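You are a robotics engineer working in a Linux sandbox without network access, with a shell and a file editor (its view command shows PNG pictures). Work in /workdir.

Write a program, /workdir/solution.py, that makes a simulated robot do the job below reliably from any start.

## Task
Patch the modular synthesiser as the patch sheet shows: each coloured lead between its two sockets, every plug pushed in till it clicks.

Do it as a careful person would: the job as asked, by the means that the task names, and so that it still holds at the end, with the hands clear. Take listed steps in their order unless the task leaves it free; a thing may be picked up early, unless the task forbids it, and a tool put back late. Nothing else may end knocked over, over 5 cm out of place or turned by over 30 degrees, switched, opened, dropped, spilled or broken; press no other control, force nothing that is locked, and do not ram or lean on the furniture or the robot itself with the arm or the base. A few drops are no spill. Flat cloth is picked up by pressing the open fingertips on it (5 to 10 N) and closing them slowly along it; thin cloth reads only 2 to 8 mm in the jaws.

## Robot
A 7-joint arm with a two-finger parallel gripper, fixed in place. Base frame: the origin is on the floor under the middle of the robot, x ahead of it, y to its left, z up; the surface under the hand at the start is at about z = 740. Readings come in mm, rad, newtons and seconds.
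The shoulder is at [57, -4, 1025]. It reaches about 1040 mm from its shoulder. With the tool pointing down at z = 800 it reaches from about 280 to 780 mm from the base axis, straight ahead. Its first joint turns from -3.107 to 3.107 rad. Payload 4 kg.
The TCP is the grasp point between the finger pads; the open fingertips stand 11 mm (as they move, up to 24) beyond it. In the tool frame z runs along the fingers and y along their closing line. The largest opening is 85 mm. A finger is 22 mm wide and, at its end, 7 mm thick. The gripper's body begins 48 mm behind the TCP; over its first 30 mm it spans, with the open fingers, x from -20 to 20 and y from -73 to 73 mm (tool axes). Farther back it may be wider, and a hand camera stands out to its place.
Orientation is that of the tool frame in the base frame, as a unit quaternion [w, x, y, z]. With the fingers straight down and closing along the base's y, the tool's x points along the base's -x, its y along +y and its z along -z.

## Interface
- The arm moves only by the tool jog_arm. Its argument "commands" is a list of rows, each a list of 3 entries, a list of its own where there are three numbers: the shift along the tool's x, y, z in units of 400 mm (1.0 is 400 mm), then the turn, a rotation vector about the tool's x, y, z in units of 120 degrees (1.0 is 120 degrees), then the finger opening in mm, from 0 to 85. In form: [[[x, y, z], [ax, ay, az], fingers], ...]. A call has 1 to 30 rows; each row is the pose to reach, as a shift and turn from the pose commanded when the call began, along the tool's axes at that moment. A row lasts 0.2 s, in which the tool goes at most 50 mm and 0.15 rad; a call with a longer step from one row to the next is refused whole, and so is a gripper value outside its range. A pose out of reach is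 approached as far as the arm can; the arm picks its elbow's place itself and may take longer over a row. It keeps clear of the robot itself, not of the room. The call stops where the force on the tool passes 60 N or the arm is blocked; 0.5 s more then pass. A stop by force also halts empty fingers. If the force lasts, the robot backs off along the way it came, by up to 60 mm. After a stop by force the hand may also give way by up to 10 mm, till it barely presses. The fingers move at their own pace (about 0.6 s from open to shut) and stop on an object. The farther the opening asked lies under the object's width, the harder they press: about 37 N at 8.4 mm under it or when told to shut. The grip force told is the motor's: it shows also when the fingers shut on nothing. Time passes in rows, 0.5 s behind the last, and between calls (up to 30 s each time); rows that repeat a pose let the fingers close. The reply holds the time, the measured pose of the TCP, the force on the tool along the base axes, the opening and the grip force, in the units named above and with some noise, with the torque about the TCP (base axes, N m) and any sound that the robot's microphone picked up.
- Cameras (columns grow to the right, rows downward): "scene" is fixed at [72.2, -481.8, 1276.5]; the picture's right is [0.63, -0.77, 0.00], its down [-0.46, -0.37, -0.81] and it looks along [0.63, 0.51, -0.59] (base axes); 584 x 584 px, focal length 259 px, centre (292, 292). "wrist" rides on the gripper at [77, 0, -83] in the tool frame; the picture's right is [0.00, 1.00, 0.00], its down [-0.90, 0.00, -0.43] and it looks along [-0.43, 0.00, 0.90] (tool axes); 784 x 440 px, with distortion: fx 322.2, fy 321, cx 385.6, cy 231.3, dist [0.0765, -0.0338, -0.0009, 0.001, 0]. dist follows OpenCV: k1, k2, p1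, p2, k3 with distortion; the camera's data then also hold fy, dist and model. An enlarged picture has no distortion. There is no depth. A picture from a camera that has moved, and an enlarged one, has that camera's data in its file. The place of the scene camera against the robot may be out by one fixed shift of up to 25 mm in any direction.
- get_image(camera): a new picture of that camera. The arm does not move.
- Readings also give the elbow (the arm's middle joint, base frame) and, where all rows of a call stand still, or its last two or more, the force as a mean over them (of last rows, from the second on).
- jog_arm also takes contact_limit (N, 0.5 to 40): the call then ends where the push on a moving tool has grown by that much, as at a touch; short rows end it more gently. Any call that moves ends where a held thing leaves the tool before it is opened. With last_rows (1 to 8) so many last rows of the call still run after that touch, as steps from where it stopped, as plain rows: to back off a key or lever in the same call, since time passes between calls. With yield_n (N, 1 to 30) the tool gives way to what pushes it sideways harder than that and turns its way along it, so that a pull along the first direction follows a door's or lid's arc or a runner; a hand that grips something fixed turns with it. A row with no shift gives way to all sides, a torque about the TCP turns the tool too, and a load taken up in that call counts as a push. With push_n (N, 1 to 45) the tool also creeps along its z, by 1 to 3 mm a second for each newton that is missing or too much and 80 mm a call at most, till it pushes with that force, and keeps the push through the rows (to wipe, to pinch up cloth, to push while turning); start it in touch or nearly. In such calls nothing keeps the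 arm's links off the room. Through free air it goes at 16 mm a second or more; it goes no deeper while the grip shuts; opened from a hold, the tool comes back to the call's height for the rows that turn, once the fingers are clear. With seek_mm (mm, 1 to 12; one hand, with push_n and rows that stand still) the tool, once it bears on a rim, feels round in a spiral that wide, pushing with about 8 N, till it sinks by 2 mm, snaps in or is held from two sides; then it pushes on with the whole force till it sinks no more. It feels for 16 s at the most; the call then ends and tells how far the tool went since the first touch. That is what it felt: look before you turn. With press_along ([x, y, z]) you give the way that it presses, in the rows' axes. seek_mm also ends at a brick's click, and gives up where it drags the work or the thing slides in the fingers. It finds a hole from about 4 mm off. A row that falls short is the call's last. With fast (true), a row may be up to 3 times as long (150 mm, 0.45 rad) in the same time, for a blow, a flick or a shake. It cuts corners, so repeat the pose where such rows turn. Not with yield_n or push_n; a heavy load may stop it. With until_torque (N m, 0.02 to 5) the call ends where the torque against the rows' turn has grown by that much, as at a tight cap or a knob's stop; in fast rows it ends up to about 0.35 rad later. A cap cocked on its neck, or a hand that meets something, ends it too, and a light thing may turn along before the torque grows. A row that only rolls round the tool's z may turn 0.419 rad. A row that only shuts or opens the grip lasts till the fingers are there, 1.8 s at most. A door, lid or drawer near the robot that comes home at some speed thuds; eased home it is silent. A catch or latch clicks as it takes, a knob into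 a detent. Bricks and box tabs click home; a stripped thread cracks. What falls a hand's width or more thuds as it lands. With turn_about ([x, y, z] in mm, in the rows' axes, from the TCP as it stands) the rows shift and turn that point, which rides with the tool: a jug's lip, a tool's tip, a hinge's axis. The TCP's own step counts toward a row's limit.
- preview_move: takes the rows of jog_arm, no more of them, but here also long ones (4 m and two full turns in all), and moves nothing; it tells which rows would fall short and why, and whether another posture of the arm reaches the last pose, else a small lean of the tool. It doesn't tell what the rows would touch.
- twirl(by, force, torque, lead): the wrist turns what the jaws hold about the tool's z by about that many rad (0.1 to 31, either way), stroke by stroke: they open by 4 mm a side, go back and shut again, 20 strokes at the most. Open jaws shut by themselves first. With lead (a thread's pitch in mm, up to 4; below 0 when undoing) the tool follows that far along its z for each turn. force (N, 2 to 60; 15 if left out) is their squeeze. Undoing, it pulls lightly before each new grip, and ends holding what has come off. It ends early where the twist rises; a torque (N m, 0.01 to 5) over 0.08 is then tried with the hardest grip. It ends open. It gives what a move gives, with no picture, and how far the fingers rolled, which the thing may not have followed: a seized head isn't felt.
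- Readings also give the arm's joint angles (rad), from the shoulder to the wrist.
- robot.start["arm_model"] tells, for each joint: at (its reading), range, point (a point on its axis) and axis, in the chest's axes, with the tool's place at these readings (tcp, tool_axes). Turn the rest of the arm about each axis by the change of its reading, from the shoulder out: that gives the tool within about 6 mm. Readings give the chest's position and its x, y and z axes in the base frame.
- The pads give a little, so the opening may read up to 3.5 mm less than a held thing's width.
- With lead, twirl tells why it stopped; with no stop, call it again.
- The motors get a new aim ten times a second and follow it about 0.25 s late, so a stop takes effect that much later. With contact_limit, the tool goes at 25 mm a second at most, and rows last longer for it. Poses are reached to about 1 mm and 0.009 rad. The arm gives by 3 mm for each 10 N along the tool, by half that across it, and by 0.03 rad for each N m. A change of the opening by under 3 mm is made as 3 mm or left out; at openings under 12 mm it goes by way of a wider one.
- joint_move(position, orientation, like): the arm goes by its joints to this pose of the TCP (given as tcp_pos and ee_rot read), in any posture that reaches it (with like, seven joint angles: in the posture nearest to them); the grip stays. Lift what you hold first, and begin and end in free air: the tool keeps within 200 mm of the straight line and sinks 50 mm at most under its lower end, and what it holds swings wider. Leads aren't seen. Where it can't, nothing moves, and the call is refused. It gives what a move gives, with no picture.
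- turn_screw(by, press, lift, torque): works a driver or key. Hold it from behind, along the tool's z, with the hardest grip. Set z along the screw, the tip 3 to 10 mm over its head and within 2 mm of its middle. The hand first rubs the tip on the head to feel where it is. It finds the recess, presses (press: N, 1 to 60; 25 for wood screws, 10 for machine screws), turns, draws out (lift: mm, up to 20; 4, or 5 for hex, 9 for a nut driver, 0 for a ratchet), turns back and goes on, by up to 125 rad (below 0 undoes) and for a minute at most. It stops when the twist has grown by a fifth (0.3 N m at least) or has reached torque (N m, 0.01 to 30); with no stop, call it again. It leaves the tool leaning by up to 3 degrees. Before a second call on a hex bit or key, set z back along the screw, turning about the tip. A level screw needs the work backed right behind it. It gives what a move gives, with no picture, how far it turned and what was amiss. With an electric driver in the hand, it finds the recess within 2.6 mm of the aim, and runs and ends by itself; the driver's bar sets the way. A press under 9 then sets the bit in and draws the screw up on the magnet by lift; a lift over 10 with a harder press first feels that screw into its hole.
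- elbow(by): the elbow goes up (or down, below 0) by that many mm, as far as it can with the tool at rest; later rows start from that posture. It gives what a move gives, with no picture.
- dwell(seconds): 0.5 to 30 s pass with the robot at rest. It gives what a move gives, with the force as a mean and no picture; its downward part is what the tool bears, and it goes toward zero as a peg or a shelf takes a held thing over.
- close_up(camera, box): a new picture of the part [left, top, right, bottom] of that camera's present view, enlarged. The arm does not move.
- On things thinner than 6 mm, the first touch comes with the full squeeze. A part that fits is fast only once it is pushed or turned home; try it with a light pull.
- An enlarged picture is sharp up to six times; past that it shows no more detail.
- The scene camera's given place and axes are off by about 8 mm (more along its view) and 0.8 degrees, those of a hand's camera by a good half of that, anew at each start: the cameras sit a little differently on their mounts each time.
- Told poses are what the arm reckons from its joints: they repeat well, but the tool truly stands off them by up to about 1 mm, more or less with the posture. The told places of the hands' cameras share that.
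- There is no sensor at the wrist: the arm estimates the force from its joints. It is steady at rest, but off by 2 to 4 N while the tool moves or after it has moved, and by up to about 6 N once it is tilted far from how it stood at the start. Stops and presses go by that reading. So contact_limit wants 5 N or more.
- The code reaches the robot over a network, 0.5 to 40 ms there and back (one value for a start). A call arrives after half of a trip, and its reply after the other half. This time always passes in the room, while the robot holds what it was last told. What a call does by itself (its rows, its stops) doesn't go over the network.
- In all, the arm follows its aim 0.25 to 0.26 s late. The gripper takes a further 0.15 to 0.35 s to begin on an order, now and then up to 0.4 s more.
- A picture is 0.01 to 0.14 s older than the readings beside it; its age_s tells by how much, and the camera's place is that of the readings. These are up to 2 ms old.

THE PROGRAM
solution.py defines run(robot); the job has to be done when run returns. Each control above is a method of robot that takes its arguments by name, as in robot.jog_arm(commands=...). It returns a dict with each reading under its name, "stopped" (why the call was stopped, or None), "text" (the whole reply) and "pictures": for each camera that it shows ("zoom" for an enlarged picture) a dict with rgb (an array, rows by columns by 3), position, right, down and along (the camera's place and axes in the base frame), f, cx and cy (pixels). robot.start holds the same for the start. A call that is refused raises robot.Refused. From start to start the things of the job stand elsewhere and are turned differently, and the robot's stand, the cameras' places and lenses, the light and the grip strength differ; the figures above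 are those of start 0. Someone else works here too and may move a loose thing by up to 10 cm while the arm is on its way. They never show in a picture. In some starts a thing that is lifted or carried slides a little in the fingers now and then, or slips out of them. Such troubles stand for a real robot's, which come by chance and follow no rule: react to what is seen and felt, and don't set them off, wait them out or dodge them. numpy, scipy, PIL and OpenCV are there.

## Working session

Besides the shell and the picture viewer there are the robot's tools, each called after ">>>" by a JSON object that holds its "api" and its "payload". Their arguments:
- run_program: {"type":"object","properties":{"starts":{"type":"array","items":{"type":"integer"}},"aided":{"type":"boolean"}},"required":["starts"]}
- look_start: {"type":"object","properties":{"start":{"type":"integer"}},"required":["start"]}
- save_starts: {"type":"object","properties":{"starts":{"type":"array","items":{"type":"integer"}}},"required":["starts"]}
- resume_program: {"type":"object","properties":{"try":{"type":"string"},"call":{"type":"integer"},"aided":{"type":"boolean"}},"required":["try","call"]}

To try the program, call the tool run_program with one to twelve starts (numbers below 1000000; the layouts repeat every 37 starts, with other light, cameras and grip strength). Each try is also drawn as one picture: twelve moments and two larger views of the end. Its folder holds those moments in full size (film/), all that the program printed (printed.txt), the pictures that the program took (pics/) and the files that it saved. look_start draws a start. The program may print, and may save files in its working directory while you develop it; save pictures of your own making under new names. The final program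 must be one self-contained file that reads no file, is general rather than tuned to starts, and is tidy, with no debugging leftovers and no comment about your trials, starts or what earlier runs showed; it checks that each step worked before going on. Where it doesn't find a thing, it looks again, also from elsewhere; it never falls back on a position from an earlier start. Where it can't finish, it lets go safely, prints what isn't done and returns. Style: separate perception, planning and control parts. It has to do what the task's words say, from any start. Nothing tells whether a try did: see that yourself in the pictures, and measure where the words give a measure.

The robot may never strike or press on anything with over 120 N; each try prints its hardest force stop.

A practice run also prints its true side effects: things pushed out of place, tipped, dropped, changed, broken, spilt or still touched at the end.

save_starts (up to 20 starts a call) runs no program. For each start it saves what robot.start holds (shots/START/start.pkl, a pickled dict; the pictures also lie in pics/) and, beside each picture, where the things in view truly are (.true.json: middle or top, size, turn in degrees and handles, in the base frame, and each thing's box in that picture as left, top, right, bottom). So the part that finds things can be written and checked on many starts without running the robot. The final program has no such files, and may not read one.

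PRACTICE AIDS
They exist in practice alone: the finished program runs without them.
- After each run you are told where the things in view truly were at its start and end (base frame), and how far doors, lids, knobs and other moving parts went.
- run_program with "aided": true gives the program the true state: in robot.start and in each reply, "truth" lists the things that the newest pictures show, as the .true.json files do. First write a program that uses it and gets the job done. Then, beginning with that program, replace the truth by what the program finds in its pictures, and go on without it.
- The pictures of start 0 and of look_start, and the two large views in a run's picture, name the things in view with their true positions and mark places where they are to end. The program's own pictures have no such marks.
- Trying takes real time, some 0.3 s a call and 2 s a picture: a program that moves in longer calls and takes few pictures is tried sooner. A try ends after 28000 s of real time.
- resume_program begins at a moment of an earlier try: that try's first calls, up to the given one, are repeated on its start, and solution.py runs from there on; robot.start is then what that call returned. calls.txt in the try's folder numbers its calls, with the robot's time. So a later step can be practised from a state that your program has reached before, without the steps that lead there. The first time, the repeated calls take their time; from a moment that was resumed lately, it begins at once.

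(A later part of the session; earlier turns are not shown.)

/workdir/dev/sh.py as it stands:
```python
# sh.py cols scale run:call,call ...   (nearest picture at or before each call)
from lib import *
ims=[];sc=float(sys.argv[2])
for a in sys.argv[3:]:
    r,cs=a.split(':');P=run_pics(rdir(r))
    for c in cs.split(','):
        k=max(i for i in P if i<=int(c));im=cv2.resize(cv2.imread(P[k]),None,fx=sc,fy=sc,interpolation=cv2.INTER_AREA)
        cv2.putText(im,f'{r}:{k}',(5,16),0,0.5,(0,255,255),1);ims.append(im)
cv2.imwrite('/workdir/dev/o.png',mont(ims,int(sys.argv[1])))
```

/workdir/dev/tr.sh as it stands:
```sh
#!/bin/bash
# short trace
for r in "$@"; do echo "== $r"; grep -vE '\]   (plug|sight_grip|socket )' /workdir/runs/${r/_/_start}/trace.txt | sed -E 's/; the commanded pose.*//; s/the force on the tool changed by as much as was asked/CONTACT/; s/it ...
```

```bash
cd /workdir/dev && ./tr.sh 035_220 | cut -c1-200 | head -62; ./tr.sh 035_278 | cut -c1-200 | head -40
```

```text
== 035_220
[18|67] make blue@[43 85 7.] az-77 tilt18.0 f0 l0 -> 4 park[-340 100.] turn77 bend1 
[49|164] make blue@[-271 115 7.] az73 tilt18.0 f0 l0 -> 6 turn-73 
[70|226] lay_down  6 [ 7.7  0.2 16.4] th35.2 None
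[72|242]  ~ CONTACT
[72|242]   lowered short by 2.2
[72|242] Setback: the blue plug is not held properly
[82|278] make blue@[-126 125 7.] az-18 tilt0.0 f0 l0 -> [-78 89 7.] turn-80 
[96|312]  ~ CONTACT
[96|312]   lowered short by 23.0
[103|329] make blue@[-82 66 7.] az-20 tilt14.0 f0 l0 -> 6 turn20 
[137|420] make green@[-222 156 7.] az-171 tilt18.0 f0 l0 -> 10 park[376 85.] turn-189 draw[-483 291.] bend1 
[167|523] make green@[303 105 7.] az-62 tilt18.0 f0 l0 -> 7 turn62 
[200|625]   socket_gap 7 green -1.1
[204|657] make red@[268 76 7.] az168 tilt18.0 f0 l0 -> 5 park[-304 100.] turn-168 draw[464 195.] bend1 
[227|746]  ~ went: [15.8, -2.0, -12.2] | sank
[228|747] push_home 5
[230|752]  ~ heard: snap
[241|784]   socket_gap 6 blue -0.5
[241|784] make red@[-155 113 7.] az87 tilt18.0 f0 l0 -> 1 turn-87 
[270|860]   gaps {4: 1.1, 6: 5.2, 10: 0.8, 7: -1.2, 5: -0.7, 1: 0.6}
[274|879] make purple@[488 -6 7.] az-165 tilt18.0 f0 l0 -> 9 park[340 89.] turn165 bend1 
[305|971] make purple@[283 114 7.] az-68 tilt18.0 f0 l0 -> 11 turn68 
[324|1016]  ~ went: [11.3, -1.5, -8.0] | sank
[325|1017] push_home 11
[326|1020]  ~ heard: snap
[337|1053]   socket_gap 6 blue -0.5
[341|1063] make yellow@[-440 73 7.] az-176 tilt18.0 f0 l0 -> 2 park[-472 100.] turn176 bend-1 
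[376|1171]   socket_gap 6 blue -1.2
[380|1202] make yellow@[-409 107 7.] az74 tilt18.0 f0 l0 -> 8 turn-74 
[405|1276]  ~ went: [13.3, -1.7, -10.1] | sank
[406|1277] push_home 8
[410|1286]  ~ CONTACT
[410|1286]   draw_out False
[424|1335]   socket_gap 8 yellow 5.0
[424|1335]   gaps {4: -0.1, 6: 2.3, 10: -1.0, 7: -1.0, 5: -0.4, 1: 0.0, 9: 0.6, 11: 1.2, 2: -2.5, 8: 5.0}
[424|1335] press_again 8 5.0
[433|1364] push_home 8
[446|1402]   socket_gap 8 yellow 3.3
[446|1402]   gaps {4: -0.2, 6: 4.9, 10: 0.8, 7: 1.9, 5: -0.3, 1: 0.2, 9: -0.6, 11: 2.2, 2: 0.2, 8: 3.3}
[450|1412] unplug 8 3.3 
[460|1451]   draw_out True
[460|1451] lay_down  8 [-1.4  0 18.8] th22.0 None
[465|1462]  ~ went: [7.5, -0.5, -4.5] | sank
[466|1463] push_home 8
[470|1472]  ~ CONTACT
[470|1472]   draw_out False
[480|1505]   socket_gap 8 yellow 3.7
[480|1505] press_again 8 3.7
[489|1534] push_home 8
[502|1572]   socket_gap 8 yellow 3.8
[506|1583] unplug 8 3.8 
[512|1598]   draw_out True
[512|1598] lay_down  8 [-1.4  0 18.8] th22.0 None
[517|1609]  ~ went: [8.1, -1.4, -5.5] | sank
[518|1610] push_home 8
[522|1619]  ~ CONTACT
[522|1619]   draw_out False
[532|1649]   socket_gap 8 yellow 5.3
[532|1649]   gaps {4: 0.7, 6: 5.9, 10: 2.0, 7: -0.3, 5: -0.8, 1: 1.0, 9: 0.6, 11: 2.1, 2: -1.5, 8: 5.3}
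[532|1649] press_again 8 5.3
[541|1682] push_home 8
== 035_278
[18|63]   loop red 26 off None
[18|63]   loop green -20 off None
[18|63] unhook  green -1
[18|63] make green@[-152 98 7.] az-176 tilt0.0 f0 l0 -> [-37 176 7.] turn36 
[42|134]   loop red 27 off 0
[42|134]   loop green -7 off 0
[42|134] unhook  green -1
[42|134] hop -1 [-20 -2.] [-15 -65.]
[46|157]  ~ CONTACT
[58|187]   loop green 27 off 33
[58|187] make blue@[130 145 7.] az-104 tilt22.0 f0 l0 -> 4 park[160 100.] turn104 bend1 
[85|276]   loop green 27 off 33
[85|276] make blue@[ 95 117 7.] az-68 tilt18.0 f0 l0 -> 6 turn68 
[122|357]   loop green 27 off 32
[122|357] make green@[-155 165 7.] az-173 tilt18.0 f0 l0 -> 7 park[268 100.] turn173 draw[-34 451.] bend-1 
[154|467] make green@[150 114 7.] az-91 tilt18.0 f0 l0 -> 10 turn91 
[193|564] make red@[318 60 7.] az-157 tilt18.0 f0 l0 -> 5 park[-304 100.] turn157 draw[547 66.] bend1 
[216|658]  ~ went: [15.0, -1.6, -7.1]
[217|659] push_home 5
[218|662]  ~ heard: snap
[225|677] make red@[-134 123 7.] az69 tilt27.0 f0 l0 -> 1 turn-69 
[248|746]  ~ went: [16.4, -2.3, -13.0] | heard: snap
[259|765] make yellow@[-298 240 7.] az-165 tilt18.0 f0 l0 -> 8 park[364 100.] turn-195 bend1 
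[282|842]  ~ went: [19.7, -3.3, -12.2] | heard: snap | the force on the tool passed its limit at 87 N (the readings are from after th
[288|854] make yellow@[286 103 7.] az-67 tilt27.0 f0 l0 -> 2 turn67 
[317|937]   gaps {4: -0.2, 6: 1.9, 7: -1.0, 10: 2.3, 5: 0.4, 1: 0.9, 8: -2.0, 2: 4.4}
[321|946] make purple@[435 1 7.] az165 tilt14.0 f0 l0 -> 9 park[340 100.] turn-165 bend-1 
[348|1027] make purple@[190 112 7.] az-84 tilt18.0 f0 l0 -> 11 turn84 
[373|1087] Patched: red 1 to 5, yellow 2 to 8, blue 4 to 6, green 7 to 10, purple 9 to 11
```

```bash
cd /workdir/dev && cat src/35_plugs.py src/34_desk.py
```

```text
# =============================================================================
# Perception: plugs
# =============================================================================

def grid(*axes):
    return np.array(list(itertools.product(*axes)), float)


# Points of a plug seen from above, as (behind the shoulder, aside), that have its colour or have not.
PLUG_BODY = grid((9, 14, 20, 26, 31), (-4.5, 0, 4.5))
PLUG_BOOT = grid((38, 42, 46), (0,))
PLUG_FLANKS = grid((10, 20, 30), (-13, 13))
PLUG_BOOT_FLANKS = grid((43, 47), (-8, 8))
PLUG_PIN = grid((-1, -6, -12), (-3, 0, 3))


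def plug_on_desk(view, colour, spot):
    """The level plug near that spot that best fits the colours, and how well it does (0 to 1)."""
    trials = grid(np.arange(0, 360, 10), np.arange(-8, 9, 2), (-2, 0, 2))
    angles = np.radians(trials[:, 0])
    axes = np.column_stack([np.cos(angles), np.sin(angles), 0 * angles])
    sides = np.cross(UP, axes)
    places = spot + axes * trials[:, 1:2] + sides * trials[:, 2:]

    def share(pattern):
        points = (places[:, None] + axes[:, None] * (GRIP_POINT - pattern[:, :1])
                  + sides[:, None] * pattern[:, 1:])
        return view.sample(view.colour(colour), points).mean(axis=1)

    scores = (0.7 * share(PLUG_BODY) + 0.3 * share(PLUG_BOOT) - 0.6 * share(PLUG_PIN)
              - 0.4 * share(PLUG_FLANKS) - 0.3 * share(PLUG_BOOT_FLANKS))
    best = scores.argmax()
    return Plug(colour, places[best], axes[best]), scores[best]


def body_outline(plug, eye):
    """Points on the outline of a plug's coloured body as seen from the eye, and their neighbours along it."""
    aside = unit(np.cross(plug.axis, eye - plug.place))
    toward = np.cross(aside, plug.axis)
    from_behind = (eye - plug.point(BODY_BACK)) @ plug.axis < 0
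    back_arc = np.array((104, 114, 124, 134) if from_behind else (44, 52, 60, 68))
    sides = grid(np.linspace(BODY_FRONT + 3, BODY_BACK - 3, 6), (-87, 87))
    rims = np.vstack([grid((BODY_FRONT,), np.linspace(-56, 56, 8)), grid((BODY_BACK,), [*back_arc, *-back_arc])])

    def on_body(stations):
        angles = np.radians(stations[:, 1:])
        return plug.point(stations[:, 0]) + BODY_RADIUS * (toward * np.cos(angles) + aside * np.sin(angles))

    return on_body(np.vstack([sides, rims])), on_body(np.vstack([sides + (1, 0), rims + (0, 2)]))


def match_outline(view, plug, reach):
    """For each point of the outline: its outward normal, the nearest edge of the colour, and whether it is one."""
    points, neighbours = map(view.project, body_outline(plug, view.place))
    normals = (neighbours - points) @ [[0, 1], [-1, 0]]
    normals /= np.linalg.norm(normals, axis=1, keepdims=True) + 1e-9
    normals *= np.sign(np.sum(normals * (points - points.mean(axis=0)), axis=1, keepdims=True))
    scale = view.mm_per_pixel(plug.place)
    gap = max(1.0, 0.4 / scale)
    count = math.ceil(2 * reach / scale / gap) + 4
    offsets = np.arange(-count, count + 1) * gap / 2
    lines = (points[:, None] + normals[:, None] * offsets[:, None]).astype(np.float32)
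    colour, shade = (cv2.remap(image, lines[..., 0], lines[..., 1], cv2.INTER_LINEAR, borderMode=cv2.BORDER_REPLICATE)
                     for image in (view.colour(plug.colour), view.shade(plug.colour)))
    inner, outer = np.maximum.accumulate(colour, axis=1)[:, 2:-6], colour[:, 8:]
    falls = np.maximum(0.7 * (colour[:, 2:-6] - colour[:, 6:-2]) + 1.3 * (shade[:, 2:-6] - shade[:, 6:-2]), 0)
    falls *= np.clip(0.4 + inner / 0.25, 0, 1) * np.clip((0.8 - outer) / 0.5, 0, 1)
    offsets = offsets[4:-4]
    steepest = offsets[np.argmax(falls * (1 - 0.4 * np.abs(offsets) / offsets[-1]), axis=1)]
    weights = falls * (np.abs(offsets - steepest[:, None]) < 1.2 * gap) + 1e-9
    edges = points + normals * (weights @ offsets / weights.sum(axis=1))[:, None]
    return normals, edges, weights.max(axis=1) > 0.3


def fit_plug(views, plug, frame, doubt, reaches=(4.0, 2.0, 1.2)):
    """Fit a plug to its outline in the views; returns the fit and the share of the outline that agrees.

    The doubt is how far it may lie off the given one: along the frame's three axes (mm), and
    turned about the frame's second and third (degrees).
    """
    doubt = np.array(doubt, float)
    values = np.zeros(5)

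    def moved(change):
        change = change * doubt
        return Plug(plug.colour, plug.place + frame @ change[:3],
                    turn_matrix(frame[:, 1:] @ np.radians(change[3:])) @ plug.axis)

    def errors(change):
        trial = moved(change)
        return np.concatenate([
            np.sum(normals * (view.project(body_outline(trial, view.place)[0]) - edges), axis=1)
            * view.mm_per_pixel(trial.place) for view, (normals, edges, _) in zip(views, matches)])

    for reach in reaches:
        matches = [match_outline(view, moved(values), reach) for view in views]
        found = np.concatenate([match[2] for match in matches])
        misses = errors(values)
        slopes = np.column_stack([(errors(values + step) - misses) / 0.01 for step in 0.01 * np.eye(5)])
        step = np.zeros(5)
        for tolerance in (reach, reach / 2, reach / 4):
            weights = found / (1 + ((misses + slopes @ step) / tolerance) ** 2) / 0.5 ** 2
            step = -np.linalg.solve((slopes.T * weights) @ slopes + np.eye(5), (slopes.T * weights) @ misses + values)
        values = values + step
    leeway = 0.4 + 0.5 * max(view.mm_per_pixel(plug.place) for view in views)
    return moved(values), float(np.mean(found & (np.abs(errors(values)) < leeway)))


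def level_frame(azimuth):
    return np.column_stack([heading(azimuth), heading(azimuth + 90), UP])


def lying_plug(colour, spot, azimuth, desk_z):
    return Plug(colour, spot * (1, 1, 0) + UP * (desk_z + AXIS_HEIGHT), heading(azimuth))


def loose_plugs(view, synth, colour):
    """The plugs of that colour that one picture shows on the desk, each with a score."""
    spots = synth.on_desk(desk_grid(AXIS_HEIGHT))
    body = blur(view.sample(view.colour(colour), spots), 3.5 / DESK_CELL)
    found = []
    for column, row in peaks(body, int(12 / DESK_CELL), 0.5, 16):
        spot = spots[row, column]
        if not well_seen(view, synth, spot):
            continue
        plug, score = plug_on_desk(view, colour, spot)
        if score > 0.4:
            plug, agreement = fit_plug([view], plug, level_frame(plug.azimuth), (5, 5, 0.5, 3, 15))
            if agreement > 0.5 and view.shows(plug.point([0, BOOT_END])).all():
                found.append((score * agreement / view.mm_per_pixel(spot) ** 0.5, plug))
    return found


def distinct_plugs(scored):
    """The best of each group of sightings of one plug, best first."""
    plugs = []
    for _, plug in sorted(scored, key=lambda sighting: -sighting[0]):
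        if all(np.linalg.norm(plug.place - other.place) > 13 for other in plugs):
            plugs.append(plug)
    return plugs


def plug_close_up(views, plug, desk_z):
    """A loose plug as close views show it: flat on the desk, unless a raised one fits clearly better."""
    frame = level_frame(plug.azimuth)
    flat, flat_agreement = fit_plug(views, lying_plug(plug.colour, plug.place, plug.azimuth, desk_z), frame,
                                    (6, 6, 0.3, 0.5, 15))
    if flat_agreement > 0.85:
        return flat, flat_agreement
    sight = unit(views[-1].place - plug.place)
    guesses = [Plug(plug.colour, plug.place + sight * rise / sight[2], direction(plug.azimuth, pitch))
               for rise, pitch in ((3, 0), (4, -12), (10, 0), (10, 15), (14, -22), (24, -35))]
    fits = [fit_plug(views, guess, frame, (8, 8, 8, 15, 15), (5.0, 3.0, 2.0, 1.2)) for guess in guesses]
    raised, agreement = max(fits, key=lambda fit: fit[1])
    clearly = agreement > flat_agreement + 0.1 and raised.place[2] > desk_z + AXIS_HEIGHT - 1.5
    return (raised, agreement) if clearly else (flat, flat_agreement)


def lead_volume(views, points):
    """For each of a grid of points in space, whether all the views show a lead of one colour there."""
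    return np.max([np.min([view.sample(view.colour(colour), points) for view in views], axis=0)
                   for colour in LEAD_CHROMA], axis=0) > 0.5


def seated_gap(views, synth, number, colour):
    """How far the plug of that colour stands out from home in that socket; None where none shows there."""
    def filled(plug):
        shares = [0.0]
        for view in views:
            outline = body_outline(plug, view.place)[0]
            inside = outline + 0.3 * (plug.place - outline)
            if view.shows(inside).all():
                shares.append(view.sample(view.colour(colour), inside[None]).mean())
        return max(shares)

    plug = max((synth.plug_at(number, colour, gap) for gap in (0, 7, 14, 21)), key=filled)
    if filled(plug) < 0.4:
        return None
    clear = [view for view in views if view.shows(plug.place)]
    plug, _ = fit_plug(clear, plug, synth.panel_axes[:, [2, 0, 1]], (8, 0.5, 0.5, 1, 1))
    return (synth.socket(number) - plug.point(0)) @ synth.inward


def held_plug(view, pose, taken):
    """The plug between the fingers, in tool axes, or None. It may have slid or turned since it was taken."""
    def fit(along, down, turn):
        guess = Plug(taken.colour, taken.place + taken.axis * along + (0, 0, down),
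                     turn_matrix((0, math.radians(turn), 0)) @ taken.axis)
        plug, agreement = fit_plug([view], guess.in_base(pose), pose.axes, (3, 1.5, 2, 8, 1))
        return plug.in_tool(pose), agreement

    plug, agreement = fit(0, 0, 0)
    if agreement < 0.8:
        plug, agreement = max(itertools.starmap(fit, grid((0, -7, 7, -14, 14), (0, -4, 4), (0, -15, 15))),
                              key=lambda found: found[1] - 0.012 * math.dist(found[0].place, taken.place))
    return plug if agreement > 0.6 else None


# =============================================================================
# Perception: the desk
# =============================================================================

DESK_CELL = 2.0
DESK_RIGHT, DESK_FRONT = np.arange(-660, 661, DESK_CELL), np.arange(-220, 401, DESK_CELL)


def desk_grid(height):
    """The desk coordinates of the cells of a map, at that height."""
    right, front = np.meshgrid(DESK_RIGHT, DESK_FRONT)
    return np.stack([right, front, np.full_like(right, height)], axis=-1)


def hidden_by_synth(view, synth, points):
    """Whether the case, or the room that seated plugs take, lies between the camera and the points."""
    points = np.asarray(points)
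    rise = np.arange(4.0, CASE_HEIGHT, 8).reshape(-1, *[1] * points.ndim)
    line = points + (view.place - points) * rise / np.maximum(view.place[2] - points[..., 2:], 1)
    along, slope, outward = np.moveaxis((line - synth.origin) @ synth.panel_axes, -1, 0)
    seated = (np.abs(along) < MODULE_EDGES[-1]) & (np.abs(slope) < 9) & (outward < BODY_BACK)
    return np.any((synth.case_distance(line) < 2) | seated, axis=0)


def well_seen(view, synth, points):
    """Whether the points of the desk are in the picture, unhidden, and not seen at a slant."""
    sight = view.place - points
    steep = sight[..., 2] > 0.55 * np.linalg.norm(sight, axis=-1)
    return view.shows(points, border=4) & steep & ~hidden_by_synth(view, synth, points)


def front_edge(views, synth, inside):
    """The desk's front edge, as a point on it and its outward normal.

    It is the line beyond the inside points along which all views show a step.
    """
    cells = synth.on_desk(desk_grid(0.0))
    steps, seen = 0.0, 0.0
    for view in views:
        shown = view.shows(cells, border=6)
        shade = cv2.GaussianBlur(np.log(view.sample(view.grey, cells) + 8), (0, 0), sigmaX=4, sigmaY=0.7)
        steps = steps + shown * np.minimum(np.abs(np.gradient(shade, axis=0)) / 0.04, 1)
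        seen = seen + shown
    inside = synth.desk_coordinates(inside)
    columns = np.arange(len(DESK_RIGHT))
    best = (0.45, 0.0, inside[:, 1].max())
    for slope in np.arange(-0.3, 0.3, 0.004):
        fronts = np.arange((inside[:, 1] - slope * inside[:, 0]).max() - 10, DESK_FRONT[-1], DESK_CELL)
        rows = np.rint((fronts[:, None] + slope * DESK_RIGHT - DESK_FRONT[0]) / DESK_CELL).astype(int)
        within = (rows >= 0) & (rows < len(DESK_FRONT))
        rows = rows * within
        support = (steps[rows, columns] * within).sum(axis=1) / ((seen[rows, columns] * within).sum(axis=1) + 100)
        if len(fronts):
            best = max(best, (support.max(), slope, fronts[support.argmax()]))
    _, slope, front = best
    return synth.on_desk((0, front, 0)), synth.desk_axes @ unit((-slope, 1, 0))


def lead_maps(views, synth):
    """For each colour, a map of the desk of where it shows; each cell is taken from the nearest view of it."""
    cells = synth.on_desk(desk_grid(3.0))
    coarse = cells[::4, ::4]
    nearness = []
    for view in views:
        seen = cv2.resize(well_seen(view, synth, coarse).astype(np.float32), cells.shape[1::-1]) > 0.9
        seen &= blur(view.sample(view.grey, cells), 4) > 0.35 * np.percentile(view.grey, 75)
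        nearness.append(seen / np.linalg.norm(cells - view.place, axis=-1))
    nearest, seen = np.argmax(nearness, axis=0), np.max(nearness, axis=0) > 0
    return {colour: seen * np.choose(nearest, [view.sample(view.colour(colour), cells) for view in views])
            for colour in LEAD_CHROMA}
```

```bash
cd /workdir/dev && rm -f o.png; python sh.py 2 0.9 035_241:264,266,268,273,379,381 && ls /workdir/runs/035_start241/pics | grep png | sed -n 1,1000p | awk -F_ '$1>=255 && $1<=275' | tr '\n' ' '
```

```text
256_zoom.png 258_zoom.png 267_wrist.png 275_zoom.png 
```

View /workdir/dev/o.png

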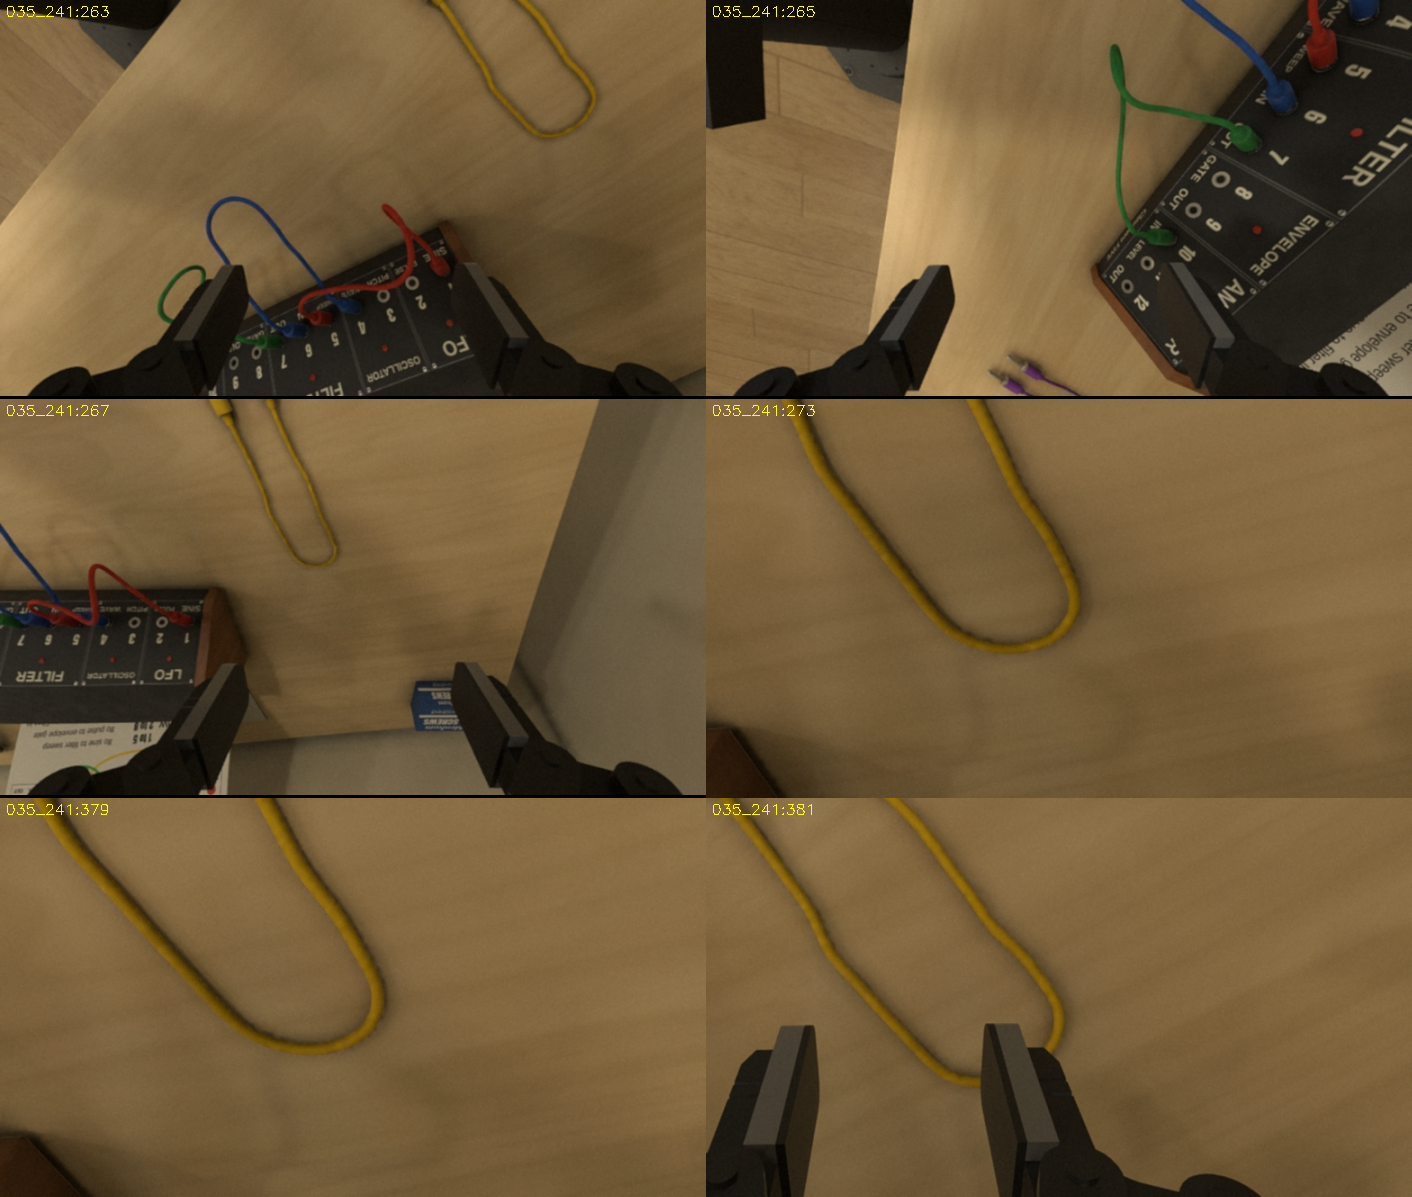

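```bash
cd /workdir/dev && rm -f o.png; python sh.py 2 0.9 035_220:400,403,420,423,445,461 && cat src/40_scene.py
```

```text
# =============================================================================
# Perception: the whole scene
# =============================================================================

# So near to the case a cord may be lost in its shadow.
SHADOW_WIDTH = 22


@dataclass(frozen=True)
class Scene:
    """What a round of looks has shown: the colours in the sockets, the loose plugs, and maps of the cords."""
    synth: Synth
    edge: tuple
    seated: dict
    loose: dict
    maps: dict

    @staticmethod
    def seen_in(views, synth, seated, edge=None):
        loose = {}
        for colour in LEAD_CHROMA:
            plugs = distinct_plugs([found for view in views for found in loose_plugs(view, synth, colour)])
            loose[colour] = plugs[:2 - list(seated.values()).count(colour)]
        if edge is None:
            inside = [plug.place for plugs in loose.values() for plug in plugs]
            edge = front_edge(views, synth, np.array([synth.on_desk((0, 100, 0)), *inside]))
        return Scene(synth, edge, seated, loose, lead_maps(views, synth))

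    def edge_margin(self, points):
        """How far the points lie inside the desk's front edge."""
        return (self.edge[0] - np.asarray(points)) @ self.edge[1]

    def covered(self, points, colours):
        """For each point, how far leads of those colours lie there."""
        right, front, _ = self.synth.desk_coordinates(points).T
        rows = np.clip((front - DESK_FRONT[0]) / DESK_CELL + 0.5, 0, len(DESK_FRONT) - 1).astype(int)
        columns = np.clip((right - DESK_RIGHT[0]) / DESK_CELL + 0.5, 0, len(DESK_RIGHT) - 1).astype(int)
        return sum((self.maps[colour][rows, columns] for colour in colours), np.zeros(len(rows)))

    def plug_distance(self, points, ignored):
        """The least level distance from the points to the axis of a loose plug."""
        stations = np.linspace(-PIN_LENGTH, BOOT_END, 20)
        axes = [plug.point(stations) for plugs in self.loose.values() for plug in plugs
                if not any(plug is other for other in ignored)]
        if not axes:
            return math.inf
        return np.linalg.norm((np.vstack(axes)[:, None] - points)[..., :2], axis=-1).min()

    def lies_under(self, colour, other):
        """Whether the other lead crosses over this one, which then shows in two pieces there."""
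        masks = [(self.maps[name] > 0.4).astype(np.uint8) for name in (colour, other)]
        meetings = cv2.dilate(cv2.dilate(masks[0], disc(2)) & cv2.dilate(masks[1], disc(2)), disc(4))
        count, labels = cv2.connectedComponents(meetings)
        pieces = np.zeros(2)
        for label in range(1, count):
            pieces += [cv2.connectedComponents(mask * (labels == label))[0] for mask in masks]
        return pieces[0] > pieces[1]

    def entries(self, colour, margin=10):
        """The places, in desk coordinates, where a cord of that colour comes within that margin of the case."""
        half, front = CASE_HALF_WIDTH + margin, CASE_FRONT + margin
        corners = [(-half, -CASE_BACK, 0), (-half, front, 0), (half, front, 0), (half, -CASE_BACK, 0)]
        ring = np.vstack([np.linspace(a, b, int(math.dist(a, b))) for a, b in zip(corners, corners[1:])])
        shown = np.flatnonzero(self.covered(self.synth.on_desk(ring), [colour]) > 0.4)
        return [ring[run].mean(axis=0) for run in np.split(shown, np.flatnonzero(np.diff(shown) > 6) + 1)
                if len(run) > 1]

    def hidden_loop(self, colour):
        """The likely outline of a lead whose cord runs under the case and out again; or None.

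        Both strands are taken to run on as they go in, and to meet in a curve as long as the rest of the cord.
        """
        places = self.synth.desk_coordinates(np.reshape([plug.place for plug in self.loose[colour]], (-1, 3)))
        pairs = (list(itertools.permutations(self.entries(colour), 2))
                 or list(itertools.permutations(self.entries(colour, SHADOW_WIDTH), 2)))
        if len(places) < 2 or not pairs:
            return None
        ends = np.array(min(pairs, key=lambda pair: sum(map(math.dist, places, pair))))
        strands = (ends - places) * (1, 1, 0)
        lengths = np.linalg.norm(strands, axis=1, keepdims=True)
        hidden = CORD_LENGTH[colour] + 2 * (BOOT_END - GRIP_POINT) - lengths.sum()
        ahead = (ends - ends.mean(axis=0)) @ unit(strands.sum(axis=0))
        t = np.linspace(0, 1, 21)
        weights = np.column_stack([math.comb(5, k) * t ** k * (1 - t) ** (5 - k) for k in range(6)])
        corners = [ends + strands / lengths * np.maximum(reach - ahead, 0)[:, None] for reach in range(0, 200, 2)]
        curves = [weights @ [ends[0], first, first, last, last, ends[1]] for first, last in corners]
        curve = min(curves, key=lambda points: abs(np.linalg.norm(np.diff(points, axis=0), axis=1).sum() - hidden))
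        return cv2.convexHull(self.synth.on_desk(np.vstack([places, curve]))[:, :2].astype(np.float32))

    def ringed_foot(self, colour, leeway):
        """The side (1 right, -1 left, else 0) of the front foot round which that cord may lie."""
        loop = self.hidden_loop(colour)
        return next((side for side in (1, -1)
                     if loop is not None and distance_outside(loop, self.synth.foot(side)) < leeway), 0)


def distance_outside(outline, point):
    return -cv2.pointPolygonTest(outline, (float(point[0]), float(point[1])), True)
```

View /workdir/dev/o.png

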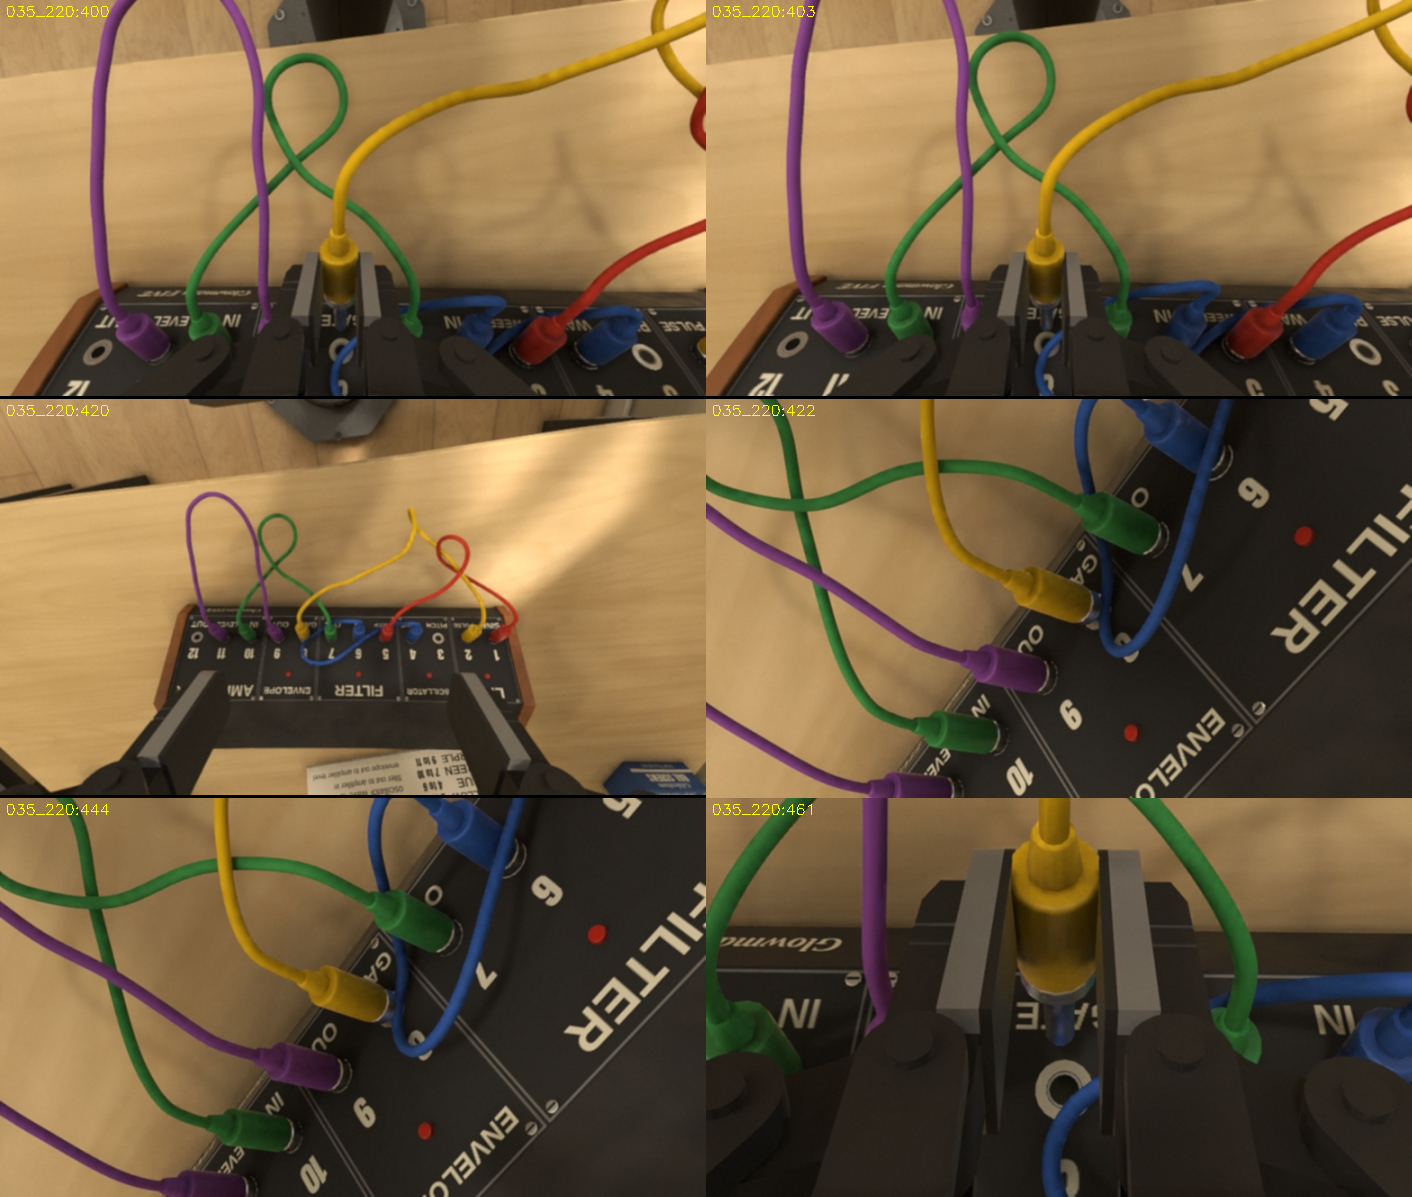

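```bash
cd /workdir/dev && cat mkexp.py dbg.py | cut -c1-240; python q.py 035_278 278-284 | cut -c1-420; cat src/70_arm.py
```

```text
# mkexp.py run call body.py : resume experiment with arm, sy, lo, hand, pic()
from lib import *
r,c=sys.argv[1],int(sys.argv[2])
cal,sy,e=state_at(rdir(r),c);L=rlog(rdir(r));S=L[0][2]
start={k:S[k] for k in ('arm_model','chest position','chest axes')}
src=''.join(open(f).read() for f in sorted(glob.glob('src/*.py')))
op=[x[1]['commands'][-1][2] for x in L[:c+1] if x[0]=='jog_arm'][-1]
body=''.join('    '+l for l in open(sys.argv[3]))
open('../solution.py','w').write(src+f'''
def run(robot):
    np.set_printoptions(suppress=True,precision=1)
    arm=object.__new__(Arm);arm.robot=robot;arm.reading=robot.start;arm.opening={op};arm.clicks=0;arm.kinematics=Kinematics({start})
    sy=Synth(np.array({sy.origin.tolist()}),{float(sy.azimuth)})
    lo=Lookout(arm);lo.synth=sy;hand=Hand(arm,lo)
    def say(n):
        print(n,sy.desk_coordinates(arm.pose.place),round(arm.pose.azimuth-sy.azimuth,1),round(arm.pose.tilt,1),round(arm.pose.lean,1),'F',np.array(arm.reading['ft_force'])@sy.desk_axes,'M',(np.array(arm.reading['moment'])@sy.desk_axes*10).
    def pic(n):
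        robot.get_image(camera='wrist');say(n)
'''+body)


# ---- development wrapper
import time as _time, pickle as _pickle, traceback as _tb
_lines=[]
_print=print
def print(*a):
    s=' '.join(str(x) for x in a);_lines.append(f'[{len(_R.log)-1}|{_R.t:.0f}] '+s)
class _Rec:
    def __init__(s,robot): s._r=robot;s.start=robot.start;s.Refused=robot.Refused;s.log=[('start',{},s._strip(robot.start))];s.t=0;s.truth={}
    def _strip(s,r):
        r=dict(r);r['pictures']={c:{k:v for k,v in p.items() if k!='rgb'} for c,p in r.get('pictures',{}).items()};return r
    def __getattr__(s,name):
        f=getattr(s._r,name)
        def g(**kw):
            r=f(**kw);s.log.append((name,kw,s._strip(r)));s.t=r.get('t',s.t)
            x=[l for l in r.get('text','').splitlines() if l.startswith(('heard','stopped','the tool went'))]
            if x: print('   ~',name,' | '.join(x)[:170])
            return r
        return g
def _sy(): return _J.lookout.synth
def _fmt(x):
    d=_sy().desk_coordinates
    if isinstance(x,Move):
        return f'{x.plug.colour}@{d(x.plug.place).round()} az{wrap(x.plug.azimuth-_sy().azimuth):.0f} tilt{x.tilt} f{int(x.flipped)} l{x.lean:.0f} -> {x.socket or d(x.goal.place).round()} park{None if x.park is None else d(x.park)[:2].round
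    if isinstance(x,Plug): return f'{x.place.round(1)} th{math.degrees(math.atan2(x.axis[2],-x.axis[0])):.1f}'
    if isinstance(x,float): return f'{x:.1f}'
    if isinstance(x,Synth): return f'{d(x.foot(1))[:2].round()-(190,-2)} {d(x.foot(-1))[:2].round()-(-190,-2)}'
    if isinstance(x,Planner): return ''
    return str(x)
def _trace(cls,name,before=False):
    f=getattr(cls,name)
    def g(j,*a,**k):
        if before: print(name,*[_fmt(x) for x in a])
        r=f(j,*a,**k)
        d=_sy().desk_coordinates
        if name=='look_at_leads':
            _states.append((len(_R.log)-1,j.synth.origin,j.synth.azimuth,j.arm.calibration.mount.copy(),j.arm.calibration.wood,j.scene.edge))
            _scenes.append((len(_R.log)-1,{**j.scene.__dict__,'synth':(j.synth.origin,j.synth.azimuth),'loose':{c:[(p.place,p.axis) for p in ps] for c,ps in j.scene.loose.items()},'maps':{c:cv2.imencode('.png',(m*255).astype(np.uint8))[1] f
            print('survey',len(j.scene.seated),' '.join(f'{c[0]}({d(p.place)[0]:.0f},{d(p.place)[1]:.0f},{wrap(p.azimuth-j.synth.azimuth):.0f})' for c,ps in j.scene.loose.items() for p in ps))
            for c in j.patch:
                lp=j.scene.hidden_loop(c)
                if lp is not None and min(distance_outside(lp,j.synth.foot(s_)) for s_ in (1,-1))<30: print('  loop',c,round(min(distance_outside(lp,j.synth.foot(s_)) for s_ in (1,-1))),'off',_J.stand and round(j.synth.distance_from(_J.stan
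            if len(_states)>=_MAXROUNDS: raise GiveUp('round limit of the test')
        elif name=='check_sockets': print('  gaps',{n:round(float(g_),1) for n,g_ in j.gaps.items()})
        elif name=='sight_plug': print('  plug',d(r[0].place).round(1),f'az{wrap(r[0].azimuth-j.synth.azimuth):.1f} p{r[0].pitch:.1f}')
        elif name=='sight_socket': print('  socket',r and ((r.origin-j.synth.origin)@j.synth.panel_axes).round(1))
        elif name=='lower_to':
            if r>2: print('  lowered short by',_fmt(r))
        elif name=='socket_gap': print('  socket_gap',*a,_fmt(r))
        elif not before: print(' ',name,_fmt(r[0] if isinstance(r,tuple) else r))
        return r
    setattr(cls,name,g)
_states=[];_scenes=[];_MAXROUNDS=99
#EXPERIMENT
for _n in ('look_at_leads','sight_plug','sight_grip','sight_socket','socket_gap'): _trace(Lookout,_n)
_trace(Job,'check_sockets');_trace(Arm,'lower_to');_trace(Job,'unhook',True)
for _n in ('make','press_again','push_home','hop','bring_back','lay_down','unplug'): _trace(Hand,_n,True)
for _n in ('draw_out',): _trace(Hand,_n)
_init=Job.__init__
def _init2(s,robot):
    global _J
    _J=s;_init(s,robot)
Job.__init__=_init2
_run=run
def run(robot):
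    global _R
    _R=_Rec(robot);t0=_time.time();np.set_printoptions(suppress=True)
    try: _run(_R)
    except Exception: print(_tb.format_exc())
    finally:
        _pickle.dump(_R.log,open('log.pkl','wb'));_pickle.dump(_states,open('states.pkl','wb'));_pickle.dump(_scenes,open('scenes.pkl','wb'))
        open('trace.txt','w').write('\n'.join(_lines)+'\n')
        _print(_lines[-1][-300:],'| setbacks',sum('Setback:' in l for l in _lines),'| real',round(_time.time()-t0))
278 close_up
279 jog_arm t830.8 [ 53.  48. 119.] az-0 ti-20 le-0 F [-0.2 -0.4  0.1] w 14.5 j [ 0.36  1.09  0.95  1.01  2.41 -1.71  0.26] {'contact_limit': 14.0} 2 
280 close_up
281 jog_arm t832.4 [ 52.  33. 107.] az0 ti-20 le0 F [ 0.3  0.4 -0.1] w 14.5 j [ 0.32  1.13  0.93  0.94  2.39 -1.73  0.24] {'contact_limit': 14.0} 2 
282 jog_arm t842.2 [53. -5. 83.] az0 ti-28 le0 F [-0.8  4.7  4.6] w 14.5 j [ 0.05  1.4   0.82  0.21  2.31 -2.09 -0.06] {'push_n': 30.0, 'seek_mm': 4} 10 stopped in row 10: the force on the tool passed its limit at
283 jog_arm t843.8 [53. -5. 83.] az0 ti-28 le0 F [-0.6 -1.1  1. ] w 23.8 j [ 0.06  1.39  0.82  0.23  2.31 -2.08 -0.05] {} 2 
284 jog_arm t845.3 [ 57.  11. 115.] az0 ti-28 le0 F [-0.5 -0.3  0. ] w 23.8 j [ 0.11  1.27  0.74  0.44  2.45 -2.02  0.03] {} 5 


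# =============================================================================
# Control: the arm
# =============================================================================

MOST_ROWS = 30
WIDE_OPEN = 85.0
TOUCH_LIMIT, CORD_LIMIT = 7.0, 14.0


class Setback(Exception):
    """A step did not work, and the job is taken up again from a new look."""


class Contact(Setback):
    """A move was stopped on its way."""


class Shortfall(Setback):
    """The arm did not reach a pose."""


class Arm:
    """The robot's controls, in terms of poses."""

    def __init__(self, robot):
        self.robot = robot
        self.reading = robot.start
        self.opening = min(robot.start["width"], WIDE_OPEN)
        self.clicks = 0
        self.calibration = Calibration()
        self.kinematics = Kinematics(robot.start)

    @property
    def pose(self):
        w, x, y, z = self.reading["ee_rot"]
        return Pose.from_axes(self.reading["tcp_pos"], Rotation.from_quat([x, y, z, w]).as_matrix())

    @property
    def joints(self):
        return np.array(self.reading["joint angles"])

    @property
    def width(self):
        return self.reading["width"]

    @property
    def holds_something(self):
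        return self.opening == 0 and self.width > 2

    @property
    def holds_plug(self):
        return self.opening == 0 and PLUG_WIDTH - 3.0 < self.width < PLUG_WIDTH + 2.5

    def call(self, control, **arguments):
        try:
            reply = getattr(self.robot, control)(**arguments)
        except self.robot.Refused as refusal:
            raise Setback(f"{control} was refused: {refusal}") from refusal
        self.clicks += any(line.startswith("heard") and ("snap" in line or "click" in line)
                           for line in reply["text"].splitlines())
        return reply

    def jog(self, poses, **options):
        """One call through the poses; returns why it stopped, or None."""
        here = self.pose
        rows = [[(here.to_tool(pose.place) / 400).tolist(),
                 (turn_vector(here.axes.T @ pose.axes) / math.radians(120)).tolist(), self.opening]
                for pose in poses]
        self.reading = self.call("jog_arm", commands=rows, **options)
        return self.reading["stopped"]

    def follow(self, corners, stride=35.0, smoothing=2, **options):
        """Go through the corners, and raise a Setback where the last is not reached."""
        start = self.pose.turned_near(corners[0].azimuth)
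        poses = resampled([start, *fine_path(self.kinematics, start, corners, stride)], stride)
        for part in np.array_split(np.arange(len(poses)), math.ceil(len(poses) / (MOST_ROWS - smoothing))):
            rows = smoothed(self.pose.turned_near(poses[part[0]].azimuth), [poses[i] for i in part], smoothing)
            self._arrive(rows, **options)

    def _arrive(self, rows, **options):
        """Run the rows, and make up for a small miss, such as a load that has gone leaves behind."""
        for _ in range(3):
            stopped = self.jog(rows + rows[-1:], **options)
            if stopped:
                raise Contact(stopped.split(";")[0])
            here = self.pose.turned_near(rows[-1].azimuth)
            miss = row_count(here, rows[-1], 16)
            if miss < 0.3:
                return
            if miss > 2 or np.linalg.norm(self.reading["ft_force"]) > 14:
                break
            rows = resampled([here, rows[-1]], 16)
        raise Shortfall("the arm fell short of a pose")

    def creep(self, corners, limit):
        """Go slowly through the corners, stopping at a push of that size."""
        self.follow(corners, stride=25.0, smoothing=1, contact_limit=limit)

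    def nudge_to(self, pose, stride, **options):
        """Go straight to a pose nearby; returns why the call stopped, or None."""
        return self.jog(resampled([self.pose.turned_near(pose.azimuth), pose], stride) + [pose], **options)

    def lower_to(self, pose, limit):
        """Go slowly down to the pose, or till something is touched; returns how far over it the tool ends."""
        near = [pose.shifted(UP * 8)] if self.pose.place[2] > pose.place[2] + 12 else []
        rows = resampled([self.pose.turned_near(pose.azimuth), *near], 25.0) if near else []
        rows += resampled([(rows or [self.pose.turned_near(pose.azimuth)])[-1], pose], 2.5)
        self.jog(rows + rows[-1:], contact_limit=limit)
        return self.pose.place[2] - pose.place[2]

    def swing_to(self, joints, pose=None):
        """Go by the joints to that posture, or to the pose in the posture nearest to it."""
        place, axes = (pose.place, pose.axes) if pose else self.kinematics.forward(joints)[:2]
        x, y, z, w = Rotation.from_matrix(axes).as_quat()
        self.reading = self.call("joint_move", position=place.tolist(), orientation=[w, x, y, z], like=joints.tolist())
        if self.reading["stopped"]:
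            raise Contact(self.reading["stopped"])

    def set_opening(self, opening):
        if opening != self.opening:
            self.opening = opening
            self.jog([self.pose] * 2)

    def press(self, way, force, **options):
        """Push the tool that way with that force."""
        self.jog([self.pose] * 10, push_n=force, press_along=(way @ self.pose.axes).tolist(), **options)

    def view(self):
        return View(self.call("get_image", camera="wrist")["pictures"]["wrist"], self.calibration)

    def close_view(self, point, zoom):
        """An enlarged picture about that point."""
        start = View(self.robot.start["pictures"]["wrist"], self.calibration)
        at_start = Pose.from_axes(self.kinematics.tool_place, self.kinematics.tool_axes)
        pixel = start.project(at_start.to_base(self.pose.to_tool(point)))
        half = start.size / (2 * zoom)
        middle = np.clip(pixel, half, start.size - half)
        box = [int(round(value)) for value in (*(middle - half), *(middle + half))]
        return View(self.call("close_up", camera="wrist", box=box)["pictures"]["zoom"], self.calibration)
```

```bash
cd /workdir/dev && rm -f o.png; python sh.py 3 0.6 035_220:78,101,121,126,133,165 035_273:696 035_278:279,287
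```

```text
(no output)
```

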